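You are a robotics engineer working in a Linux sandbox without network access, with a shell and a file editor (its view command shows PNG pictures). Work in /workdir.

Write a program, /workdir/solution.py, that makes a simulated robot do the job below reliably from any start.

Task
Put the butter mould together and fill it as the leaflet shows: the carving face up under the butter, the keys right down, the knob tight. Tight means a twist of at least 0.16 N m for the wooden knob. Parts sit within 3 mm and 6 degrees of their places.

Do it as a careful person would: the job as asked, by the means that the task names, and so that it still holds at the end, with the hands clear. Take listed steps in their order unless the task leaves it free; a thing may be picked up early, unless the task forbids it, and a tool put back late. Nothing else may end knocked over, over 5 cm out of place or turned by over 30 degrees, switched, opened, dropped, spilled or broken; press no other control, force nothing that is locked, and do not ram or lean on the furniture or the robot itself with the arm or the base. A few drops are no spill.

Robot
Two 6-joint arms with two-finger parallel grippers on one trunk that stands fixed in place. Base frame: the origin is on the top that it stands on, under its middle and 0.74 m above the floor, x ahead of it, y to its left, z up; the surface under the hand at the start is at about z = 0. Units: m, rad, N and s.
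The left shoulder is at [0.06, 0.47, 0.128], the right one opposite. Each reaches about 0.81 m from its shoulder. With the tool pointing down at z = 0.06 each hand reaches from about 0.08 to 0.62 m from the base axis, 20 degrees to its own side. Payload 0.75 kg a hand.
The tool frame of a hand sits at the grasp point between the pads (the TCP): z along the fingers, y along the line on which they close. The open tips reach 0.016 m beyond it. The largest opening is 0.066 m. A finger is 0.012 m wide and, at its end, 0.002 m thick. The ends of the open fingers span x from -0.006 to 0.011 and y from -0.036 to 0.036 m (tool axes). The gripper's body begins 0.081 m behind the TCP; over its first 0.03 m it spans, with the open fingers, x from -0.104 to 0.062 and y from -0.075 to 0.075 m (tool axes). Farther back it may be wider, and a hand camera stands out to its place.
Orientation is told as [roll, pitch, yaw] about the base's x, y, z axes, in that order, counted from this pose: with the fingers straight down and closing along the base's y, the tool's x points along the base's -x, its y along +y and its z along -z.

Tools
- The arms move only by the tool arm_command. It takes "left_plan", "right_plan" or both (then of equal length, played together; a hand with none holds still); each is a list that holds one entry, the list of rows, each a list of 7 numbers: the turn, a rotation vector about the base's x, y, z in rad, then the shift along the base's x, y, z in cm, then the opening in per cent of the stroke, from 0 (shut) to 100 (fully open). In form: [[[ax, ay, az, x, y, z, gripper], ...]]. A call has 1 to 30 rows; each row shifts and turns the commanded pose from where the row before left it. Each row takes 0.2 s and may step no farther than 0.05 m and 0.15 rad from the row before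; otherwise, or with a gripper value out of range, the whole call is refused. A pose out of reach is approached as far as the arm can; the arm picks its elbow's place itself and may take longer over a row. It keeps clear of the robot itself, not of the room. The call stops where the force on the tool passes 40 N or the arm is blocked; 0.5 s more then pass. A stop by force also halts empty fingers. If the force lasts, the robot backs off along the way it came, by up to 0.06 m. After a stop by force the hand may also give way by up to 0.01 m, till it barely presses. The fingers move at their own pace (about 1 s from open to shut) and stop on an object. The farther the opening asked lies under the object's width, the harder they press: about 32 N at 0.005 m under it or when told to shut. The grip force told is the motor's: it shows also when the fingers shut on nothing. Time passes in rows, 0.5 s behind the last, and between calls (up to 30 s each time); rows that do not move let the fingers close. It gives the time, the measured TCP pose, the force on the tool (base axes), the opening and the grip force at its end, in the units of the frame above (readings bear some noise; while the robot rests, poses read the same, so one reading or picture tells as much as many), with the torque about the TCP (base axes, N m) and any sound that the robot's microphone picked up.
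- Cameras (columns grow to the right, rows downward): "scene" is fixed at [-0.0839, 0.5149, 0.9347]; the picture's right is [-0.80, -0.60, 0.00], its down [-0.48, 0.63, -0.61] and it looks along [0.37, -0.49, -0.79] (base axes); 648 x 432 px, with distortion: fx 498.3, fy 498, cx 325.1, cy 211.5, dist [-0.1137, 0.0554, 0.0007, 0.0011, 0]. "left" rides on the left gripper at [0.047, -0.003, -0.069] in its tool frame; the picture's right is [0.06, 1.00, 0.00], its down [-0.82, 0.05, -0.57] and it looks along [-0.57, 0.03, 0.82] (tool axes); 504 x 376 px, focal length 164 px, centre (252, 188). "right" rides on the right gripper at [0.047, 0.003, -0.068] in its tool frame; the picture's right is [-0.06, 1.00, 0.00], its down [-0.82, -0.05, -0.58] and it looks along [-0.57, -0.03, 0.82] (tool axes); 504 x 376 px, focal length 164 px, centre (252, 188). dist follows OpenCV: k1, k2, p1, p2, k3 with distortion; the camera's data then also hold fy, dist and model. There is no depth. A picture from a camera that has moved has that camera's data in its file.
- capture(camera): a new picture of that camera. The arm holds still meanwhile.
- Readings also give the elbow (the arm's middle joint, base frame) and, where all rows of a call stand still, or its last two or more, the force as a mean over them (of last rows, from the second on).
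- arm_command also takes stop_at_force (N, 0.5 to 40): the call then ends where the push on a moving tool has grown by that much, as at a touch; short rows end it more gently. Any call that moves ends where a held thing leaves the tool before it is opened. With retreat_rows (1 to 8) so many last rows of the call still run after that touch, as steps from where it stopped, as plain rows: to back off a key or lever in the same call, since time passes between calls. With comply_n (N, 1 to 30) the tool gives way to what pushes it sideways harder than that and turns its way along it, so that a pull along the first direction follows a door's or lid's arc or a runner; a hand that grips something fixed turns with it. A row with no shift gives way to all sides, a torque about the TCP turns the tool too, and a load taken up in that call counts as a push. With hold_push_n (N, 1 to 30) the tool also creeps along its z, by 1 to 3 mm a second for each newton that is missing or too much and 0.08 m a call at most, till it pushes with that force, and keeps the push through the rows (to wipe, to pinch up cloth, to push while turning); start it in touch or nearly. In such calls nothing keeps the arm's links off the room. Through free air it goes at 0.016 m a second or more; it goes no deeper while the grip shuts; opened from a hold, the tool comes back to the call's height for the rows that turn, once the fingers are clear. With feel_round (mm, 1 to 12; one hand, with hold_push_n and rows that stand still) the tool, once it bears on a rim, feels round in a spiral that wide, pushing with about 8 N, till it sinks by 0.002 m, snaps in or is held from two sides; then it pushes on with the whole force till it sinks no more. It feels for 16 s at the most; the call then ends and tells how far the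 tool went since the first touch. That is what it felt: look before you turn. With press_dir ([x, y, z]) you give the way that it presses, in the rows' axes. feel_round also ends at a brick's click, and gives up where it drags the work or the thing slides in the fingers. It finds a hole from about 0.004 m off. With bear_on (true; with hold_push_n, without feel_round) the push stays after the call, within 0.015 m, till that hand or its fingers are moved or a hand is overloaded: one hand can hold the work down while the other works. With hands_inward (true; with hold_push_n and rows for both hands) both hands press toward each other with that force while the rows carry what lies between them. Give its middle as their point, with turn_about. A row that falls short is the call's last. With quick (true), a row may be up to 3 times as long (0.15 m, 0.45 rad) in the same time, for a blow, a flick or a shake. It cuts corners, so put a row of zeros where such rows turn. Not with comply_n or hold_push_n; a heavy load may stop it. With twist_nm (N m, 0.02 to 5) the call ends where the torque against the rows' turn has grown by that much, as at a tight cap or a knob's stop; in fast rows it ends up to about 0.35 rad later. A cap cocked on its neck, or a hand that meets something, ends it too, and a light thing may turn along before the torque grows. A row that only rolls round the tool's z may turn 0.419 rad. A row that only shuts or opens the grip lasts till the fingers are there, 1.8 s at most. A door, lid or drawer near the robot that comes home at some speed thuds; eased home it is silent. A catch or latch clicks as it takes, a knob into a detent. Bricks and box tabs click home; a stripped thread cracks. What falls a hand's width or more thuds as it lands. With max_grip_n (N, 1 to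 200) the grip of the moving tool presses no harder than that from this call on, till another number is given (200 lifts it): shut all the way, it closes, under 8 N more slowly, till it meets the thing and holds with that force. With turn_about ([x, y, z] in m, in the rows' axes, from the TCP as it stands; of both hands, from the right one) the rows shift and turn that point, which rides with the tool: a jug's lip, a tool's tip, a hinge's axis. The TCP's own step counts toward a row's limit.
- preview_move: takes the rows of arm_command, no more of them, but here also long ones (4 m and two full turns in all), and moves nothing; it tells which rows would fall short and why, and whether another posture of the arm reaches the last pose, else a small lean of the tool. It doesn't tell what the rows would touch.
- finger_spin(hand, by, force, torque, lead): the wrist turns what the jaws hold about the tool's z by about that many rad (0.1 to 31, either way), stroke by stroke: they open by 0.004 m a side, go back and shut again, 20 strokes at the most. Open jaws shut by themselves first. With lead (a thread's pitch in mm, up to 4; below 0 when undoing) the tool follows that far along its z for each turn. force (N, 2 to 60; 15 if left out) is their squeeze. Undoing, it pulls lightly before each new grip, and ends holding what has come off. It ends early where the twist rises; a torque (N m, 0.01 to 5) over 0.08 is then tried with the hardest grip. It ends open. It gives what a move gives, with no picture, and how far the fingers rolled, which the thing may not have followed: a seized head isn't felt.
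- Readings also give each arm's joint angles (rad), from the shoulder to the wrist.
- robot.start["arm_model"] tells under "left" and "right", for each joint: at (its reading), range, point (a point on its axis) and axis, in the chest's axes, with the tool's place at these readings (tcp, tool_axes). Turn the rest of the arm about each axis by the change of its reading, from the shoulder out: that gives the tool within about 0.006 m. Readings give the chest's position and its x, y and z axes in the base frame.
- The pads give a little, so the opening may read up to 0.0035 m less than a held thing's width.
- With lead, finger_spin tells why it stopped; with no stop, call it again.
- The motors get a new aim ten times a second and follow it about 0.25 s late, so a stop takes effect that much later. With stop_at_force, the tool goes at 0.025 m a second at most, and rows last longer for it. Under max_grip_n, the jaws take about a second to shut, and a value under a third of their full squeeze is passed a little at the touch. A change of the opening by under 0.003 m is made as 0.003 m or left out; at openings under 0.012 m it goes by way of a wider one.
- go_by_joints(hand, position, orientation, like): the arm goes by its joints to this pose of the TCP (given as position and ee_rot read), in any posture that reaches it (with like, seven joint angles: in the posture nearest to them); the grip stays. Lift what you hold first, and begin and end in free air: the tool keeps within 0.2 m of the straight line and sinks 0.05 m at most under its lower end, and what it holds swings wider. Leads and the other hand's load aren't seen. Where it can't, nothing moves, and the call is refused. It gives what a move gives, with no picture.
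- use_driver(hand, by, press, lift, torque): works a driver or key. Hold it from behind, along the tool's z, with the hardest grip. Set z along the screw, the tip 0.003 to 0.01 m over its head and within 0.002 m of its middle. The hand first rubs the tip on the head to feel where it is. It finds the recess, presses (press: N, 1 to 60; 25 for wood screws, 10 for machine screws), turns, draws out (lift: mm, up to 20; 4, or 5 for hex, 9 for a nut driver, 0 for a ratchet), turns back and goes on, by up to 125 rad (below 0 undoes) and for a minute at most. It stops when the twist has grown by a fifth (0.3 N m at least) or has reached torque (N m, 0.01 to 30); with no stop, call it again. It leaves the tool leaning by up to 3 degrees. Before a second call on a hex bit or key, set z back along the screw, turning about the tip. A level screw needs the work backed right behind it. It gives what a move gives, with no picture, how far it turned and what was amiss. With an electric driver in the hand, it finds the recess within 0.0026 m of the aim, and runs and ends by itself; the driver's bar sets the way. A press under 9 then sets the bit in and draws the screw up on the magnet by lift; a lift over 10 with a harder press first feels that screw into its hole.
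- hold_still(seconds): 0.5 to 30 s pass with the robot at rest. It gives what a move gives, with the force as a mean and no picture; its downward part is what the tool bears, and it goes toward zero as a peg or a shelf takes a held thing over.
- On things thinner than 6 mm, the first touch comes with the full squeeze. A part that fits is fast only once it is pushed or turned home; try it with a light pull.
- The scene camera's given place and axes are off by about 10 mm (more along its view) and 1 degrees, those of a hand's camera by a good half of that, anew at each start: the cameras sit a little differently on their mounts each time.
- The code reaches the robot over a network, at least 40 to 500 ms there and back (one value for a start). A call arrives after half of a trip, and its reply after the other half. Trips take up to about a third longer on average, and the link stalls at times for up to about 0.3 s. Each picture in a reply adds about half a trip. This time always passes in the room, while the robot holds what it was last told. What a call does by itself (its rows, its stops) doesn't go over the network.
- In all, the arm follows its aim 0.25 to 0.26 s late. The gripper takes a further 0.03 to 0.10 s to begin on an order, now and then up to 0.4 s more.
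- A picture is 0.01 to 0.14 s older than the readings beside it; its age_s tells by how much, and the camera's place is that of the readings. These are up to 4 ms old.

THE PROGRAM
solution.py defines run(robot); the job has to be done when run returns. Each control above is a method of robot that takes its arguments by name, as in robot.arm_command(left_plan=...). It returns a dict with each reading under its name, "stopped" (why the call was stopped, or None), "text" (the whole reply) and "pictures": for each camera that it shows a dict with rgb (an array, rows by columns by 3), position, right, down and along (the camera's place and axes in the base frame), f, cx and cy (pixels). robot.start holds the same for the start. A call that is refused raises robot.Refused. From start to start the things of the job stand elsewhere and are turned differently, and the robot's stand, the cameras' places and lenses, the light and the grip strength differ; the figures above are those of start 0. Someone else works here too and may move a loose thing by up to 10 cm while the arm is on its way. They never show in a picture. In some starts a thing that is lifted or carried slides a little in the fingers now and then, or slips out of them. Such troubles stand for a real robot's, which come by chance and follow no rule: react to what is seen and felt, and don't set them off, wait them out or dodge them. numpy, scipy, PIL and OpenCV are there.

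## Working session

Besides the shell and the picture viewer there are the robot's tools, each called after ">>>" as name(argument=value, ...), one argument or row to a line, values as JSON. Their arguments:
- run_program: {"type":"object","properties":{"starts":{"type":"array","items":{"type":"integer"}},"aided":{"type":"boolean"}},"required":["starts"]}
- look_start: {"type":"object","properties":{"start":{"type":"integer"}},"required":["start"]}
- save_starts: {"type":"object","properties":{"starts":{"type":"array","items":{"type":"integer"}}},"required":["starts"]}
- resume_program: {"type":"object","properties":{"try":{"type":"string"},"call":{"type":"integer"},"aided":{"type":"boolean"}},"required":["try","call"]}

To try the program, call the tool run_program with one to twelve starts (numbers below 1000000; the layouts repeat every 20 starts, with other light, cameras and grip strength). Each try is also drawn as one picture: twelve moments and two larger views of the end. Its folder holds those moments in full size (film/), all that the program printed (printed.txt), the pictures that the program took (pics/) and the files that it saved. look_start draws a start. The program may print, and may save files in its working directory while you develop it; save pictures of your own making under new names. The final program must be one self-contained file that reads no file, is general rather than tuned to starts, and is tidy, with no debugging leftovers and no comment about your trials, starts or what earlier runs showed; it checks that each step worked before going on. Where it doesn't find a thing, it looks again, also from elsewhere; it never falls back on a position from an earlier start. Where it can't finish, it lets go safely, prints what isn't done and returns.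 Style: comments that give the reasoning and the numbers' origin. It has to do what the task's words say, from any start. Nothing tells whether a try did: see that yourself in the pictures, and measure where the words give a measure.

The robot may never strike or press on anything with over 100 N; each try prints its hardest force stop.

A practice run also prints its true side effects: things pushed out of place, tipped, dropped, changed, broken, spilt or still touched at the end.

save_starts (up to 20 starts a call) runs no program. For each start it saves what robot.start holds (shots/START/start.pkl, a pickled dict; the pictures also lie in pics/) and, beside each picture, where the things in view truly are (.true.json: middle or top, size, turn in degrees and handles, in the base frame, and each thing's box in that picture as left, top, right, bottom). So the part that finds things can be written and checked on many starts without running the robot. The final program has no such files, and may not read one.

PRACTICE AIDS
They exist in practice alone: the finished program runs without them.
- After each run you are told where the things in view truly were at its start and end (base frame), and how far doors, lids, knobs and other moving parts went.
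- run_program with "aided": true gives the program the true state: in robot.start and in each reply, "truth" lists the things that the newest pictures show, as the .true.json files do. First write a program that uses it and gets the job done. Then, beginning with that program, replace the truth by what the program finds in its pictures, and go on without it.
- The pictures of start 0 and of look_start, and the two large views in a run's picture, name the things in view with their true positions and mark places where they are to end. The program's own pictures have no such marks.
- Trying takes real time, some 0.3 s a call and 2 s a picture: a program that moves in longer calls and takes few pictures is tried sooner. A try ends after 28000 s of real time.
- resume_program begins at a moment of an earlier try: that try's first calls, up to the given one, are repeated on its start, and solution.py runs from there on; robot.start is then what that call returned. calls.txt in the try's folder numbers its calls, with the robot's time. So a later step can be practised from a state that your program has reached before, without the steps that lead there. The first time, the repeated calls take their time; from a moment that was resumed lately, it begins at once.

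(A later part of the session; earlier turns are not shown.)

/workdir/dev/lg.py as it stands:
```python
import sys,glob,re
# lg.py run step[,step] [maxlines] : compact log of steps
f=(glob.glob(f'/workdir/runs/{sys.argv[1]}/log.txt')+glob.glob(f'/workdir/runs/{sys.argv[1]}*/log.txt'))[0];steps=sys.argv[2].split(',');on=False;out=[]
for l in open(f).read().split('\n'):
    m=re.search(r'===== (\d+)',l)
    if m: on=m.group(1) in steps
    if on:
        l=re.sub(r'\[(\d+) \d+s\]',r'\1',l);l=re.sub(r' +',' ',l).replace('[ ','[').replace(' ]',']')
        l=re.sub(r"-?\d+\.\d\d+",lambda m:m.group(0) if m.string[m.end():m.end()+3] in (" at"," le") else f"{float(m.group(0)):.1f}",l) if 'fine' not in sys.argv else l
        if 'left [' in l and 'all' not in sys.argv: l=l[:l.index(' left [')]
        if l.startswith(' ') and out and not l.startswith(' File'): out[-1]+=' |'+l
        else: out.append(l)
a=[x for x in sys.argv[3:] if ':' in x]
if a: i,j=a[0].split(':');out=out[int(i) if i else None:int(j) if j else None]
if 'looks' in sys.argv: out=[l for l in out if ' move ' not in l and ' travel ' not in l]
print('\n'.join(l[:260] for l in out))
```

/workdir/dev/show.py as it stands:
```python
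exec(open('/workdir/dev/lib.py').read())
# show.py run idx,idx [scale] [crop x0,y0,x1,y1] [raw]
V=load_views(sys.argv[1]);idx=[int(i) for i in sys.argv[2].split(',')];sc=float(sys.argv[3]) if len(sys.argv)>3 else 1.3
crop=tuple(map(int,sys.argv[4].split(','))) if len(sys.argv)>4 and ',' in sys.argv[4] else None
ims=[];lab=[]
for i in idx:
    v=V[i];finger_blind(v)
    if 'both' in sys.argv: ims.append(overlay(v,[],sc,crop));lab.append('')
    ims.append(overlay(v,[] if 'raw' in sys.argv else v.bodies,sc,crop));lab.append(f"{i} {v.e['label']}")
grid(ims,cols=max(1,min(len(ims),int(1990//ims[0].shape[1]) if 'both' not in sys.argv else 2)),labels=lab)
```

```bash
cd /workdir; python3 dev/lg.py 023_start1 13 | cut -c1-150;  grep finger_spin runs/023_start1/log.txt | cut -c1-900 | head -2
```

```text
349 ===== 13 knob
349 plan left knob inf None None
349 plan right knob 0.0 0.0 z [0. 0. -1.] x [-0. 1. 0.]
350 travel r off [-1.0 1.8 -2.9] [-0.2 -0.3 -0.1] q2 1.5 F [-2.0, -1.4, 1.9]
351 look#0 0.80 | knob 0.76 at [139.1 -275.1 -11.5] [0.4 -2.7 -5.9]
352 move r off [-1.1 2.3 -2.4] [0.1 -0.5 0.2] q2 1.5 F [2.7, 1.2, 3.3]
353 look#1 0.77 | knob 0.71 at [139.2 -274.2 -11.1] [0.3 -2.7 -6.0]
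354 move r off [-0.9 2.1 -2.1] [-0.0 -0.1 0.2] q2 1.6 F [0.8, -0.1, 3.7]
355 grip 0 -> 0.0 25.7
356 move r off [-0.8 0.5 -2.5] [0.0 -0.1 -0.1] q2 1.5 F [-0.7, -0.6, -5.7]
357 look#2 0.77 | load 0.70 at [138.3 -273.4 21.6] [0.3 -2.7 -6.1] tips [-0.1 5.3 15.6] [0.1 -0.2 0.0]
358 travel r off [-3.5 0.4 -1.1] [0.1 0.1 0.3] q2 1.5 F [-2.1, -8.0, 1.2]
359 look#3 0.76 | load 0.68 at [-139.3 -38.0 8.7] [0.9 0.4 45.4] tips [-0.1 5.3 15.6] [0.1 -0.2 0.0] | e 0.57 at [0.1 -0.1 0.0 0.0 0.8 0.4] | e 0.66 a
360 move r off [-2.1 1.6 -2.1] [0.2 0.2 -0.0] q2 1.5 F [1.0, 2.0, 2.5]
361 look#4 0.79 | load 0.63 at [-138.9 -36.5 -15.2] [3.0 1.9 44.9] tips [0.2 4.6 15.2] [-3.0 -0.6 0.1] | e 0.43 at [0.0 0.0 0.0 -0.1 0.1 -0.1] | e 0.0
362 move r off [-2.9 2.5 4.8] [0.8 -0.1 0.4] q2 1.5 F [-4.4, -12.4, 9.8]
363 look#5 0.81 | load 0.59 at [-137.6 -36.8 -18.4] [0.8 -0.5 45.6] tips [0.2 4.6 15.2] [-3.0 -0.6 0.1] | e 0.49 at [0.1 0.0 0.0 0.0 0.4 -0.1] | e 0.0
364 grip 0.1 -> 0.1 0.1
365 move r off [-3.0 0.6 -3.4] [0.1 0.2 0.2] q2 1.5 F [-1.2, -2.3, -4.1]
366 look#6 0.74 | knob 0.64 at [-136.1 -37.6 -18.6] [0.8 -0.5 45.6]
367 travel r off [-1.0 1.1 -1.9] [0.3 -0.1 0.1] q2 2.1 F [5.5, 0.4, 2.5]
367 plan left knob 0.3 0.0 z [0. 0. -1.] x [-0. 1. 0.]
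368 travel l off [-0.0 -2.1 0.9] [-0.7 -0.4 0.1] q2 1.1 F [-1.6, 3.7, 0.9]
369 look#7 0.72 | knob 0.64 at [-135.6 -38.7 -18.6] [0.7 -0.6 45.4]
370 move l off [-0.7 -0.1 0.6] [-0.5 -0.1 -0.0] q2 1.2 F [-0.4, -1.6, 3.1]
371 look#8 0.68 | knob 0.55 at [-135.8 -38.3 -19.0] [0.6 -0.7 45.4]
372 move l off [-0.2 -0.9 0.3] [-0.3 0.1 -0.0] q2 1.2 F [-0.6, -0.1, 3.1]
373 grip 0 -> 0.0 26.1
374 move l off [-0.2 1.9 -3.9] [0.4 0.0 -0.1] q2 1.2 F [0.7, -0.1, -4.8]
375 look#9 0.67 | load 0.70 at [-137.4 -36.4 11.7] [4.5 0.7 45.4] tips [0.5 3.5 17.8] [-3.9 0.1 0.1]
377 travel l off [-1.1 -0.7 -0.1] [-0.1 0.1 0.0] q2 0.6 F [1.0, -1.9, 2.6]
378 look#10 0.84 | load 0.67 at [-0.3 0. 122.3] [-0.5 -0.2 -89.9] tips [0.5 3.4 17.8] [-3.9 0.1 0.1] | e 0.77 at [0.3 -0.1 -0.0 0.4 0.5 0.2] | e 0.69 
379 move l off [0.9 -0.6 -4.] [-0.1 0.0 0.3] q2 0.7 F [11.7, -16.0, 3.8]
380 look#11 0.84 | load 0.67 at [0.4 0.5 96.9] [-0.2 -0.1 -89.7] tips [0.5 3.4 17.8] [-3.9 0.1 0.1] | e 0.76 at [0.2 -0.1 -0.1 0.4 0.6 0.1] | e 0.71 a
381 move l off [0.6 -0.9 4.7] [-0.7 -0.3 0.1] q2 0.7 F [9.2, -13.8, 8.2]
382 look#12 0.83 | load 0.67 at [0.2 0.3 95.0] [-0.4 -0.7 -89.8] tips [0.5 3.4 17.8] [-3.9 0.1 0.1] | e 0.74 at [0.2 -0.3 0. 0.4 0.7 0.2] | e 0.75 at 
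382 off [1.1 0.5 1.2]
383 move l off [-1.1 0.7 -2.3] [-0.0 -0.2 0.1] q2 0.7 F [-6.5, 11.9, -3.6]
384 move l off [0.0 -1.0 4.3] [-0.8 -0.6 0.3] q2 0.8 F [5.6, -8.9, 16.6]
385 look#13 0.83 | load 0.66 at [-0.9 0.4 93.1] [-0.2 -1.3 -89.8] tips [0.5 3.4 17.8] [-3.9 0.1 0.1] | e 0.73 at [0.2 -0.1 -0.0 0.1 0.6 0.1] | e 0.74 
385 off [-0.4 1.0 -1.2]
386 move l off [-1.3 0.8 -0.8] [-0.1 -0.1 0.1] q2 0.7 F [-8.9, 13.5, -4.9]
387 move l off [0.1 -1.0 3.6] [-0.4 -0.4 0.2] q2 0.7 F [3.3, -5.7, 13.8]
388 look#14 0.84 | load 0.68 at [-0.5 0. 93.0] [-0.4 -0.4 -89.8] tips [0.5 3.6 18.2] [-3.5 0.2 0.1] | e 0.74 at [0.5 -0.1 0.0 0.2 -0.2 0.3] | e 0.74 a
388 off [-0.9 -0.0 -1.2]
389 move l off [-0.3 0.9 -3.1] [0.3 -0.0 0.1] q2 0.7 F [-5.5, 8.9, -4.8]
390 STOPPED finger_spin the grip shut on nothing
390 finger_spin {'hand': 'left', 'by': 6.3, 'force': 15, 'torque': 0.2, 'lead': 1.5} t: 929.0 | left_position: [0.3, 0.0, 0.2] | left_ee_rot: [0.1, -0
391 look#15 0.83 | k 0.24 at [-0.3 -0.1 -2.9 0.2 -0.2 0.1]
392 STOPPED finger_spin the jaws are shut, and hold nothing
392 finger_spin {'hand': 'left', 'by': 6.3, 'force': 15, 'torque': 0.2, 'lead': 1.5} t: 932.5 | left_position: [0.3, 0.0, 0.2] | left_ee_rot: [0.1, -0
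393 look#16 0.83 | k 0.21 at [0.4 -0.3 -1.7 0.3 0.2 -0.]
394 STOPPED finger_spin the jaws are shut, and hold nothing
394 finger_spin {'hand': 'left', 'by': 6.3, 'force': 15, 'torque': 0.2, 'lead': 1.5} t: 936.0 | left_position: [0.3, 0.0, 0.2] | left_ee_rot: [0.1, -0
395 look#17 0.82 | k 0.20 at [0.8 -0.7 -0.3 0.3 0.3 -0.1]
396 STOPPED finger_spin the jaws are shut, and hold nothing
396 finger_spin {'hand': 'left', 'by': 6.3, 'force': 15, 'torque': 0.2, 'lead': 1.5} t: 939.4 | left_position: [0.3, 0.0, 0.2] | left_ee_rot: [0.1, -0
397 look#18 0.83 | k 0.20 at [0.5 -0.5 -1.9 0.1 0.1 0.]

[390 929s] STOPPED finger_spin the grip shut on nothing
[390 929s] finger_spin {'hand': 'left', 'by': 6.3, 'force': 15, 'torque': 0.22, 'lead': 1.5} t: 929.0 | left_position: [0.3395, 0.0226, 0.1582] | left_ee_rot: [0.058, -0.082, 2.222] | left_contact_force: [-3.8, 4.9, -1.4] | left_mean force: [-3.37, 5.21, -2.2] | left_wrist_torque: [-0.03, -0.09, 0.02] | left_grip_width: 0.0 | left_grasp_force: 20.1 | left_joint angles: [0.988, 0.744, 0.0, 0.665, 0.065, 1.81, -3.06] | left_elbow: [0.1959, 0.264, 0.3091] | right_position: [0.246, -0.4706, 0.2173] | right_ee_rot: [0.089, 0.021, -0.064] | right_contact_force: [1.0, -0.6, 0.4] | right_mean force: [0.86, 0.07, -0.16] | right_wrist_torque: [-0.01, 0.01, 0.0] | right_grip_width: 0.0563 | right_grasp_force: 0.0 | right_joint angles: [-0.099, -0.564, 0.0, 2.126, 0.089, 1.606, -0.031] | right_elbow: [-0.0491, -0.4589, 0.4129] | ch
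```

```bash
cd /workdir && python3 dev/show.py 023_start1 0,1,2,5,6,8,9,10,11,14,15 2.0 130,70,370,290
```

```text
(no output)
```

View /workdir/pics/a.png

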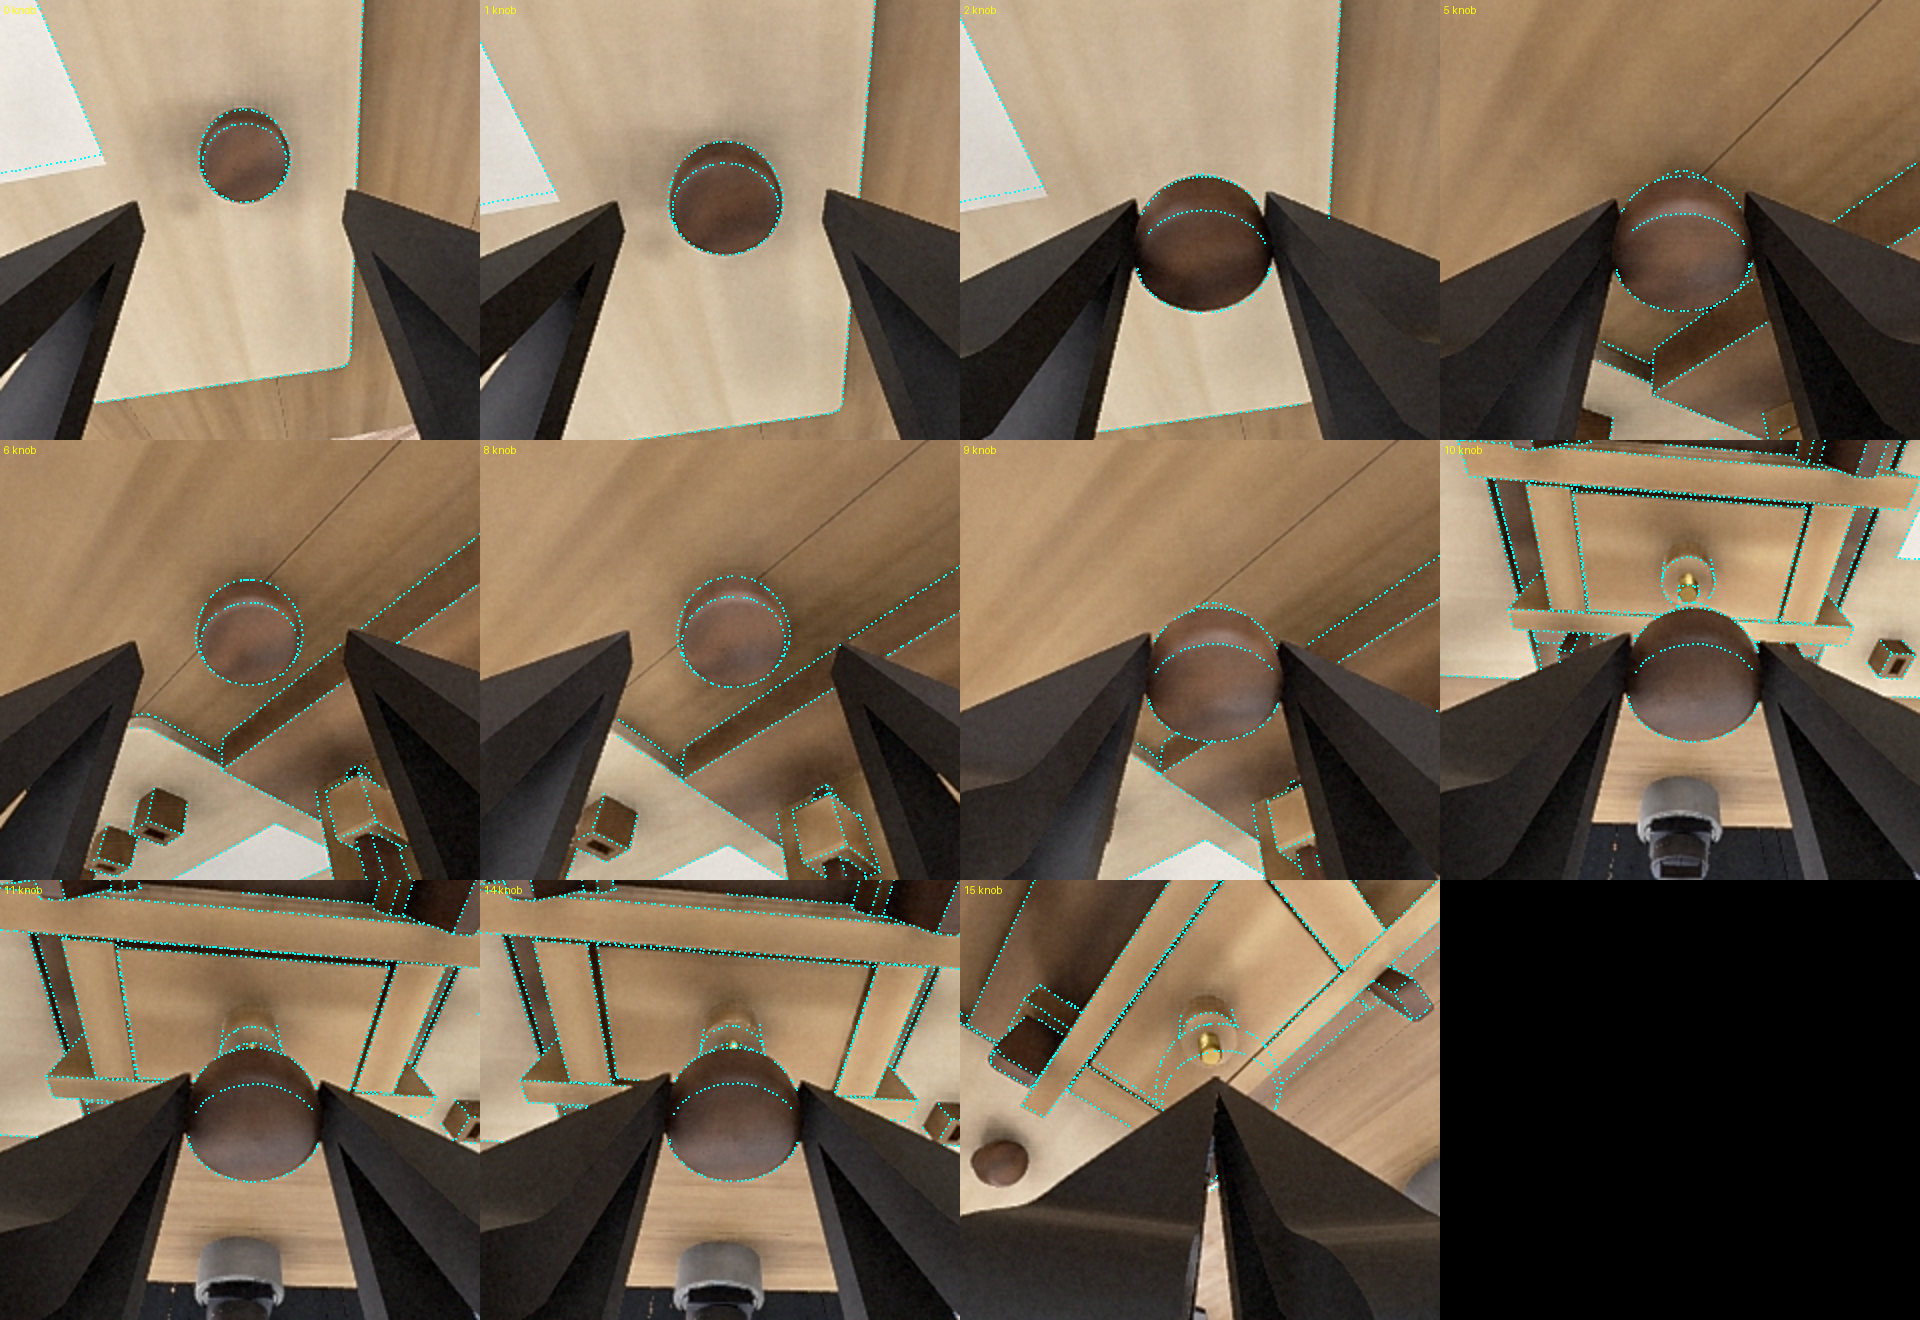

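```bash
cd /workdir && ls dev && wc -l dev/g_*.py && cat dev/g_geom.py dev/g_shape.py
```

```text
base0.py
build.py
c1.py
c2.py
g_bench.py
g_geom.py
g_hand.py
g_job.py
g_models.py
g_shape.py
g_vision.py
lay.py
lg.py
lib.py
mounts.pkl
sheet.py
show.py
t1.py
t10.py
t11.py
t12.py
t13.py
t2.py
t3.py
t4.py
t5.py
t6.py
t7.py
t8.py
t9.py
viewT.pkl
x_dev.py
x_id.py
x_knob.py
x_survey.py
  197 dev/g_bench.py
  114 dev/g_geom.py
  220 dev/g_hand.py
  305 dev/g_job.py
   60 dev/g_models.py
  137 dev/g_shape.py
  212 dev/g_vision.py
 1245 total
import copy

import cv2
import numpy as np
from scipy.linalg import block_diag
from scipy.spatial import ConvexHull
from scipy.spatial.transform import Rotation

MM = 1e-3
DEG = np.pi / 180
X, Y, Z = np.eye(3)
DOWN = np.diag([-1.0, 1.0, -1.0])  # the tool's axes when its roll, pitch and yaw read zero


# ---------------------------------------------------------------- poses (4 x 4 matrices)

def rot(vector):
    return cv2.Rodrigues(np.asarray(vector, float))[0]


def rotvec(R):
    return Rotation.from_matrix(R).as_rotvec()


def pose(p=(0, 0, 0), R=None, yaw=0.0):
    T = np.eye(4)
    T[:3, :3] = rot(Z * yaw) if R is None else R
    T[:3, 3] = p
    return T


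def inv(T):
    return pose(-T[:3, :3].T @ T[:3, 3], T[:3, :3].T)


def apply(T, points):
    return np.asarray(points) @ T[:3, :3].T + T[:3, 3]


def nudged(T, step):
    """T shifted by step[:3] and turned about its own origin by step[3:], in the outer axes."""
    return pose(T[:3, 3] + step[:3], rot(step[3:]) @ T[:3, :3])


def shifted(T, d):
    return pose(T[:3, 3] + d, T[:3, :3])


def gap(A, B):
    """The step for which nudged(B, step) is A."""
    return np.r_[A[:3, 3] - B[:3, 3], rotvec(A[:3, :3] @ B[:3, :3].T)]


def yaw_of(T):
    return np.arctan2(T[1, 0], T[0, 0])


def wrap(angle, period=2 * np.pi):
    return (angle + period / 2) % period - period / 2


def unit(v):
    return v / np.linalg.norm(v, axis=-1, keepdims=True)


def norm(v):
    return float(np.linalg.norm(v))


def spread(shift, turn, axes=np.eye(3), pivot=np.zeros(3)):
    """A pose's covariance from standard deviations in mm and degrees: one number, or one for each axis.

    The turns are about a point that lies at pivot from the pose's origin.
    """
    modes = np.kron(np.eye(2), axes)
    modes[:3, 3:] = np.cross(pivot, axes.T).T
    return modes * np.r_[np.ones(3) * shift * MM, np.ones(3) * turn * DEG] ** 2 @ modes.T


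class Chain:
    """One arm's kinematics, from the model that the robot gives."""
    USED = [0, 1, 3, 4, 5, 6]  # the third of the seven listed joints has no travel

    def __init__(self, start, side):
        model = start["arm_model"][side]
        chest = np.array([0, 0, start["chest position"][2]])
        self.at = np.array(model["at"])[self.USED]
        self.range = np.array(model["range"])[self.USED]
        self.point = np.array(model["point"])[self.USED] + chest
        self.axis = unit(np.array(model["axis"])[self.USED])
        axes = Rotation.from_matrix(np.array(model["tool_axes"]).T).as_matrix()
        self.tool = pose(model["tcp"] + chest, axes)

    def forward(self, q):
        """The tool's pose and its Jacobian (rows: shift, then turn)."""
        T, axes, points = np.eye(4), [], []
        for a, c, angle in zip(self.axis, self.point, q - self.at):
            axes.append(T[:3, :3] @ a)
            points.append(apply(T, c))
            R = rot(a * angle)
            T = T @ pose(c - R @ c, R)
        T = T @ self.tool
        return T, np.c_[np.cross(axes, T[:3, 3] - points), axes].T

    def inverse(self, T, q):
        """The joint angles near q that put the tool at T, or None."""
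        for _ in range(25):
            now, J = self.forward(q)
            miss = gap(T, now)
            if norm(miss[:3]) < 1e-5 and norm(miss[3:]) < 1e-4:
                return q
            step = np.linalg.solve(J.T @ J + 1e-5 * np.eye(6), J.T @ miss)
            q = q + step * min(1.0, 0.35 / np.abs(step).max())
        return None


# ---------------------------------------------------------------- shapes

def box(x, y, z):
    """The corners of a box, in mm; a single number stands for that much to either side."""
    spans = [(-s, s) if np.isscalar(s) else s for s in (x, y, z)]
    return np.array([[a, b, c] for a in spans[0] for b in spans[1] for c in spans[2]], float)


def slab(outline, half):
    """An outline of (x, z) points, drawn out along y."""
    return np.array([[x, y, z] for x, z in outline for y in (-half, half)], float)


def turned(profile, sides=24):
    """A turned piece from (radius, z) points."""
    angles = np.arange(sides) * 2 * np.pi / sides
    return np.array([[r * np.cos(a), r * np.sin(a), z] for r, z in profile for a in angles])


def rounded(x, y, radius, levels):
    """A plate with round corners; levels are (inset, z) pairs."""
    angles = np.linspace(0, np.pi / 2, 5)
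    return np.array([[sx * (x - radius + (radius - inset) * np.cos(a)),
                      sy * (y - radius + (radius - inset) * np.sin(a)), z]
                     for inset, z in levels for sx in (-1, 1) for sy in (-1, 1) for a in angles])


def rectangle(x, y, z):
    c = box(x, y, (z, z))[[0, 2, 6, 4]]
    return [(c[i], c[(i + 1) % 4]) for i in range(4)]


class Solid:
    """A convex piece: the points x with normal . x + offset <= 0 for all its faces."""

    def __init__(self, corners):
        self.hull = ConvexHull(corners)
        planes = np.unique(self.hull.equations.round(7), axis=0)
        self.normal, self.offset = planes[:, :3], planes[:, 3]
        self.centre = corners.mean(0)
        self.radius = np.linalg.norm(corners - self.centre, axis=1).max()

    def depth(self, points):
        """How far inside the points lie (below zero: at least that far outside)."""
        return -(points @ self.normal.T + self.offset).max(1)

    def edges(self):
        h = self.hull
        for i, neighbours in enumerate(h.neighbors):
            for k, j in enumerate(neighbours):
                if j > i and h.equations[i, :3] @ h.equations[j, :3] < 0.99999:
                    a, b = h.points[np.delete(h.simplices[i], k)]
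                    yield a, b, h.equations[i, :3], h.equations[j, :3]

    def hides(self, eye, points):
        """Which lines of sight pass through the piece, shrunk a little so that it spares its own edges."""
        ray = points - eye
        along = np.clip(ray @ (self.centre - eye) / (ray * ray).sum(1), 0, 1)
        near = np.linalg.norm(eye + along[:, None] * ray - self.centre, axis=1) < self.radius
        if near.any():
            slope = ray[near] @ self.normal.T + 1e-12
            cut = -(self.normal @ eye + self.offset + 0.1 * MM) / slope
            enter = np.where(slope < 0, cut, 0).max(1)
            leave = np.where(slope > 0, cut, 1).min(1)
            near[near] = np.maximum(enter, 0) < np.minimum(leave, 1)
        return near


class Shape:
    """A rigid thing made of convex pieces (mm), with a point on each mm of its edges.

    marks are edges that lie in an upward face: the rim of a shallow slot, a sheet of paper.
    """

    def __init__(self, *pieces, marks=()):
        self.solids = [Solid(p * MM) for p in pieces]
        corners = np.vstack(pieces) * MM
        self.centre = (corners.min(0) + corners.max(0)) / 2
        self.radius = np.linalg.norm(corners - self.centre, axis=1).max()
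        runs = [self._run(a * MM, b * MM, Z, Z, 1.0) for a, b in marks]
        for solid in self.solids:
            others = [s for s in self.solids if s is not solid]
            for a, b, n1, n2 in solid.edges():
                # Where faces meet at under 40 degrees, the edge shows only as an outline.
                run = self._run(a, b, n1, n2, float(n1 @ n2 < np.cos(40 * DEG)))
                # An edge is gone where another piece lies against one of its faces.
                free = np.ones(len(run), bool)
                for face, other_face in ((n1, n2), (n2, n1)):
                    probe = run[:, :3] + 0.05 * MM * (face - unit(other_face - face * (n1 @ n2)))
                    for other in others:
                        free &= other.depth(probe) < 0
                runs.append(run[free])
        table = np.vstack(runs)
        self.points, self.steps, self.n1, self.n2 = (table[:, i:i + 3] for i in (0, 3, 6, 9))
        self.crease = table[:, 12] > 0
        self.probes = np.vstack([self.points[::3], [s.centre for s in self.solids]])  # for collision tests

    @staticmethod
    def _run(a, b, n1, n2, crease):
        count = max(1, round(norm(b - a) / MM))
        points = a + np.outer((np.arange(count) + 0.5) / count, b - a)
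        return np.c_[points, np.tile(np.r_[(b - a) / count, n1, n2, crease], (count, 1))]

    def depth(self, points):
        return np.max([s.depth(points) for s in self.solids], axis=0)

    def hides(self, eye, points):
        hidden = np.zeros(len(points), bool)
        for solid in self.solids:
            hidden |= solid.hides(eye, points)
        return hidden


class Body:
    """A shape at a pose in the base frame."""

    def __init__(self, shape, T, name=""):
        self.shape, self.T, self.name = shape, T, name
        self.home = None  # its place in the mould, once it has been put there
        self.score = 0.0  # its support in the newest picture

    def hides(self, eye, points):
        back = inv(self.T)
        return self.shape.hides(apply(back, eye), apply(back, points))

    def depth(self, points):
        return self.shape.depth(apply(inv(self.T), points))


def clearance(a, b):
    """About how far apart two bodies are; below zero, how deep they run into each other."""
    apart = norm(apply(a.T, a.shape.centre) - apply(b.T, b.shape.centre)) - a.shape.radius - b.shape.radius
    if apart > 0.03:
        return apart
    return -max(p.depth(apply(q.T, q.shape.probes)).max() for p, q in ((a, b), (b, a)))
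```

```bash
cd /workdir && cat dev/g_models.py dev/g_vision.py
```

```text
# ---------------------------------------------------------------- the kit
# Sizes in mm, measured in close pictures. Each part's origin is the middle of its underside,
# and its axes are those that it has in the finished mould, whose length runs along y.

SLOT_Y = 59.0
PLINTH = Shape(box(90, 110, (0, 22)),
               marks=[e for s in (-1, 1) for e in rectangle(28.6, (s * SLOT_Y - 9.6, s * SLOT_Y + 9.6), 22)])


def _end_board():
    pieces = [box(28, 9, (0, 70))]
    for s in (-1, 1):
        z = (29, 50)
        pieces += [box((s * 28, s * 39), 9, z), box((s * 55, s * 64), 9, z),
                   box((s * 39, s * 55), (4, 9), z), box((s * 39, s * 55), (-9, -4), z)]
    return Shape(*pieces)


def _side_board():
    pieces = [box(6, 90, (0, 20)), box(6, 90, (43, 62)), box(6, 49.4, (20, 43))]
    return Shape(*pieces, *[box(6, (s * 68.6, s * 90), (20, 43)) for s in (-1, 1)])


END_BOARD, SIDE_BOARD = _end_board(), _side_board()
KEY = Shape(slab([(-7.2, 0), (0, 0), (3.5, 8.5), (3.5, 34.5), (-9.5, 34.5), (-9.5, 8.5)], 3.5),
            slab([(-9.5, 34.5), (9.5, 34.5), (9.5, 66.5), (8, 70), (4, 72), (-9.5, 72)], 3.5))
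BLOCK = Shape(box(27.3, 49.4, (0, 12)))
BUTTER = Shape(rounded(26, 48, 4, [(4, 0), (1.2, 1.2), (0, 4), (0, 34), (1.2, 36.8), (4, 38)]))
PRESSER = Shape(box(27, 49, (0, 10.8)), turned([(11, 10.8), (11, 34)]), turned([(4, 34), (4, 44)], 12))
KNOB = Shape(turned([(10, 0), (10, 13)]), turned([(10, 13), (17, 17), (18, 22), (18, 28), (16, 32), (10, 33)]))
# One tray holds the side boards between rails; the other has holders for the keys and a sheet of paper.
RAILS = [(-100, 70), (-15, 70)]
HOLDERS = [(-112.3, y) for y in (125.1, 65.1, 5.1, -54.9)]
_TRAY = rounded(165, 175, 10, [(0, 0), (0, 10)])
MOULD_TRAY = Shape(_TRAY, *[box((x + s * 6.5, x + s * 13), (y - 40, y + 40), (10, 22))
                            for x, y in RAILS for s in (-1, 1)])
BUTTER_TRAY = Shape(_TRAY, *[box((x - 15.2, x + 8.7), (y - 9.7, y + 9.7), (10, 32)) for x, y in HOLDERS],
                    marks=rectangle((-40, 45.7), (24.4, 150.5), 10))
LEAFLET = Shape(slab([(0, 0), (124, 265), (193, 0)], 210))


# The gripper, in the tool's axes. The fingers were measured in the hands' pictures, with y counted
# from their gripping faces; they lean inward and touch a thing only with the last few mm.
TIP = np.array([3.2, 0, 16.3]) * MM  # between the middles of the fingers' ends
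STROKE = 66 * MM


def _fingers(*pieces):
    return [Shape(*[np.vstack(p) * [1, s, 1] for p in pieces]) for s in (-1, 1)]


_END = box((-1.7, 8.2), (0, 1.55), (16.3, 16.3))
FINGERTIPS = _fingers([_END, box((-18.3, 17.4), (4.5, 22.1), (-30, -30))])
FINGERS = _fingers([_END, box((-29, 23.4), (7.5, 35.4), (-60, -60))],
                   [box((-22, 21), (6, 27), (-40, -40)), box((-29, 26), (7, 45), (-47, -80))])
# The gripper's body as the robot's description gives it, and a 42 mm housing behind the camera's lens.
PALM = Shape(box((-104, 62), 75, (-160, -81)),
             slab([(64, -57), (30, -81), (43, -100), (77, -76)], 24))


# ---------------------------------------------------------------- fitting shapes to pictures

class View:
    """A hand camera's picture; T is the camera's pose (right, down, along), which fits refine."""

    def __init__(self, picture):
        self.f, self.centre = picture["f"], np.array([picture["cx"], picture["cy"]]) - 0.5
        axes = np.array([picture["right"], picture["down"], picture["along"]]).T
        self.T = self.told = pose(picture["position"], Rotation.from_matrix(axes).as_matrix())
        self.load(np.asarray(picture["rgb"]))

    def load(self, rgb):
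        self.rgb, self.size = rgb, np.array(rgb.shape[1::-1])
        self.blind = np.zeros(rgb.shape[:2], bool)  # where the fingers are
        # Wood on wood differs more in hue than in brightness, so the hue counts extra.
        mix = np.array([[1 / 3, 1 / 3, 1 / 3], [0.9, -0.9, 0], [0.45, 0.45, -0.9]], np.float32)
        colour = cv2.GaussianBlur(rgb.astype(np.float32) @ mix.T, (0, 0), 0.7)
        self.gx = cv2.Scharr(colour, cv2.CV_32F, 1, 0) / 32
        self.gy = cv2.Scharr(colour, cv2.CV_32F, 0, 1) / 32

    def project(self, points):
        local = (points - self.T[:3, 3]) @ self.T[:3, :3]
        depth = np.maximum(local[..., 2:], 1e-4)
        return self.f * local[..., :2] / depth + self.centre, local[..., 2]

    def rays(self, uv):
        return np.c_[(uv - self.centre) / self.f, np.ones(len(uv))] @ self.T[:3, :3].T

    def shows(self, uv, depth):
        inside = (depth > 0.015) & np.all((uv > 3) & (uv < self.size - 4), axis=-1)
        pixel = np.where(inside[..., None], uv + 0.5, 0).astype(int)
        return inside & ~self.blind[pixel[..., 1], pixel[..., 0]]

    def covered(self, bodies):
        """Which pixels look at one of these bodies, which are close to the camera."""
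        v, u = np.mgrid[1:self.size[1]:3, 1:self.size[0]:3]
        eye, rays = self.T[:3, 3], self.rays(np.c_[u.ravel(), v.ravel()])
        hidden = np.any([body.hides(eye, eye + 0.3 * rays) for body in bodies], axis=0)
        hidden = cv2.resize(hidden.reshape(u.shape).astype(np.float32), tuple(self.size)) > 0.3
        return cv2.dilate(hidden.astype(np.uint8), np.ones((3, 3))) > 0

    def contrast(self, uv, normal):
        """The colour's slope across the edges, less a part of its slope along them."""
        where = uv.astype(np.float32)
        gx, gy = (cv2.remap(g, where, None, cv2.INTER_LINEAR) for g in (self.gx, self.gy))
        nx, ny = normal[..., :1], normal[..., 1:]
        across, along = gx * nx + gy * ny, gy * nx - gx * ny
        return np.sqrt(np.maximum((across ** 2).sum(-1) - (along ** 2).sum(-1), 0))


class Edges:
    """The edge points of a body that a view shows, about `spacing` pixels apart."""

    def __init__(self, view, body, others=(), spacing=2.5):
        self.view, self.body = view, body
        s, eye = body.shape, view.T[:3, 3]
        to_eye = apply(inv(body.T), eye) - s.points
        front1, front2 = (s.n1 * to_eye).sum(1) > 0, (s.n2 * to_eye).sum(1) > 0
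        index = np.flatnonzero((front1 != front2) | (front1 & s.crease))
        uv, depth = view.project(apply(body.T, s.points[index]))
        step = view.project(apply(body.T, s.points[index] + s.steps[index]))[0] - uv
        shown = view.shows(uv, depth)
        length = np.cumsum(np.linalg.norm(step, axis=1) * shown)
        keep = np.flatnonzero(shown & (np.diff(np.floor(length / spacing), prepend=0) > 0))
        for other in (body, *others):
            if len(keep):
                keep = keep[~other.hides(eye, apply(body.T, s.points[index[keep]]))]
        self.index, self.uv = index[keep], uv[keep]
        self.local = s.points[self.index]
        self.normal = unit(step[keep] @ np.array([[0.0, 1], [-1, 0]]))
        self.outline = (front1 != front2)[self.index]

    def __len__(self):
        return len(self.index)

    def search(self, reach):
        """Notes up to four places across each edge point where the picture has an edge."""
        offsets = np.arange(-reach - 1, reach + 1.1, 0.5)
        uv = self.uv[:, None] + offsets[:, None] * self.normal[:, None]
        c = self.view.contrast(uv, self.normal[:, None])
        before, peak, after = c[:, :-2], c[:, 1:-1], c[:, 2:]
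        is_peak = (peak > before) & (peak >= after) & self.view.shows(uv[:, 1:-1], np.ones(peak.shape))
        place = offsets[1:-1] + 0.25 * (after - before) / np.maximum(2 * peak - before - after, 1e-6)
        # Grain and noise give slopes of 1 to 2 grey levels a pixel, true edges 4 and more.
        weight = is_peak * peak ** 2 / (peak ** 2 + 4.0 ** 2) * (1 + peak / 20)
        best = np.argsort(-weight, axis=1)[:, :4]
        self.found, self.weight = (np.take_along_axis(a, best, 1) for a in (place, weight))

    def misses(self, sigma):
        """For each point: how far (px) the picture's edge lies off, and how surely it is that edge."""
        world = apply(self.body.T, self.local)
        uv, depth = self.view.project(world)
        off = self.found - ((uv - self.uv) * self.normal).sum(1)[:, None]
        share = self.weight * np.exp(-0.5 * (off / sigma) ** 2)
        total = share.sum(1) + 1e-9
        # How the point moves along its normal as it is shifted in the base frame.
        lean = -((uv - self.view.centre) * self.normal).sum(1)
        slope = np.c_[self.view.f * self.normal, lean] / depth[:, None] @ self.view.T[:3, :3].T
        return (share * off).sum(1) / total, total / (total + 0.2), slope, world


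def support(views, bodies, hiding=(), few=10):
    """The share of the bodies' edge points that have an edge of the picture within about a pixel."""
    sure = [np.zeros(few)]  # a few points prove nothing
    for view in views:
        for body in bodies:
            edges = Edges(view, body, [o for o in (*bodies, *hiding) if o is not body])
            if len(edges):
                edges.search(2)
                sure.append(edges.misses(0.8)[1])
    return float(np.concatenate(sure).mean())


def fit(views, bodies, free, reach=6, hiding=(), guess=None):
    """Moves the free views and bodies till the bodies' edges lie on those of the pictures.

    free maps each to the covariance of its present pose. reach is how far off (px) the edges may
    lie. guess may map some to another pose to set out from. Returns the new covariances.
    """
    slot = {item: slice(6 * i, 6 * i + 6) for i, item in enumerate(free)}
    start = {item: item.T for item in free}
    prior = block_diag(*map(np.linalg.inv, free.values()))
    for item, T in (guess or {}).items():
        item.T = T
    for reach in np.geomspace(max(reach, 2), 2, int(np.log2(max(reach, 2)) + 0.5)):
        seen = [Edges(v, b, [o for o in (*bodies, *hiding) if o is not b], max(2.5, reach / 2))
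                for v in views for b in bodies if v in free or b in free]
        seen = [e for e in seen if len(e)]
        for e in seen:
            e.search(reach)
        for sigma in np.geomspace(reach / 2, max(0.5, reach / 5), 4).repeat(2):
            H = prior.copy()
            g = prior @ np.concatenate([gap(start[item], item.T) for item in free])
            for e in seen:
                off, sure, slope, world = e.misses(sigma)
                J = np.zeros((len(e), len(prior)))
                for item, sign in ((e.body, 1), (e.view, -1)):
                    if item in slot:
                        J[:, slot[item]] = sign * np.c_[slope, np.cross(world - item.T[:3, 3], slope)]
                # Neighbouring points share their errors, so each counts as twice as noisy.
                weighted = J.T * (sure / (2 * sigma) ** 2)
                H += weighted @ J
                g += weighted @ off
            step = np.linalg.solve(H, g)
            for item in free:
                item.T = nudged(item.T, step[slot[item]])
    covariance = np.linalg.inv(H)
    return {item: covariance[slot[item], slot[item]] for item in free}


def best_fit(item, doubt, views, bodies, reach, hiding=(), guesses=()):
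    """Fits one view or body from its present pose and from each guess. Returns support and covariance."""
    start, tries = item.T, []
    for T in (start, *guesses):
        item.T = start
        after = fit(views, bodies, {item: doubt}, reach, hiding, {item: T})[item]
        tries.append((support(views, bodies, hiding), item.T, after))
    score, item.T, after = max(tries, key=lambda t: t[0])
    return score, after


def scatter(T, doubt, count):
    """Poses round T that are as widely spread as this covariance says."""
    return [nudged(T, step) for step in np.random.default_rng(0).multivariate_normal(np.zeros(6), doubt, count)]


def likely_poses(shape, views, centre, radius, z, yaws, count, known=()):
    """The best upright poses of a shape within radius of centre, by how its level rims match edges.

    The pictures are laid onto the level of each rim, where only things of that height line up in all.
    The places of the known bodies are left out.
    """
    cell, turns = 2 * MM, 12
    is_rim = (np.abs(shape.n1[:, 2]) > 0.6) != (np.abs(shape.n2[:, 2]) > 0.6)
    is_mark = (shape.n1 == shape.n2).all(1)
    rim = np.flatnonzero((is_rim | is_mark) & (np.abs(shape.steps[:, 2]) < 1e-9))
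    rim = rim[::max(1, len(rim) // 150)]
    margin = int(np.linalg.norm(shape.points[:, :2], axis=1).max() / cell) + 2
    inner = int(radius / cell)
    axis = np.arange(-inner - margin, inner + margin + 1) * cell
    evidence = {}
    for level in np.unique(shape.points[rim, 2].round(4)):
        ground = np.dstack(np.broadcast_arrays(centre[0] + axis[:, None], centre[1] + axis, z + level))
        total, weight = np.full((turns, *ground.shape[:2]), 0.1), 1.0
        for view in views:
            uv, depth = view.project(ground)
            shown = cv2.erode(view.shows(uv, depth).astype(np.uint8), np.ones((5, 5)))
            along_x, along_y = (view.project(ground + d * MM)[0] - uv for d in (X, Y))
            weight = weight + shown
            for k, angle in enumerate(np.arange(turns) * np.pi / turns):
                way = np.cos(angle) * along_x + np.sin(angle) * along_y
                c = view.contrast(uv, unit(way[..., ::-1] * [1, -1] + 1e-9))
                total[k] += cv2.dilate(c ** 2 / (c ** 2 + 6.0 ** 2), np.ones((3, 3))) * shown
        # Clutter has edges of all directions, so those that stand out from the others count most.
        evidence[level] = ((total - 0.5 * total.mean(0)) / weight).astype(np.float32)
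    scores = np.zeros((len(yaws), 2 * inner + 1, 2 * inner + 1), np.float32)
    for score, yaw in zip(scores, yaws):
        for point, step in zip(apply(pose(yaw=yaw), shape.points[rim]), shape.steps[rim]):
            k = round((np.arctan2(step[1], step[0]) + yaw) * turns / np.pi) % turns
            i, j = margin + np.round(point[:2] / cell).astype(int)
            score += evidence[point[2].round(4)][k, i:i + len(score), j:j + len(score)]
    places = ground[margin:-margin, margin:-margin].reshape(-1, 3) * [1, 1, 0] + Z * (z + 16 * MM)
    for body in known:
        scores[:, body.depth(places).reshape(scores.shape[1:]) > -5 * MM] = -np.inf
    poses = []
    for _ in range(count):
        k, i, j = np.unravel_index(scores.argmax(), scores.shape)
        poses.append(pose([centre[0] + (i - inner) * cell, centre[1] + (j - inner) * cell, z], yaw=yaws[k]))
        scores[:, max(i - 5, 0):i + 6, max(j - 5, 0):j + 6] = -np.inf
    return poses
```

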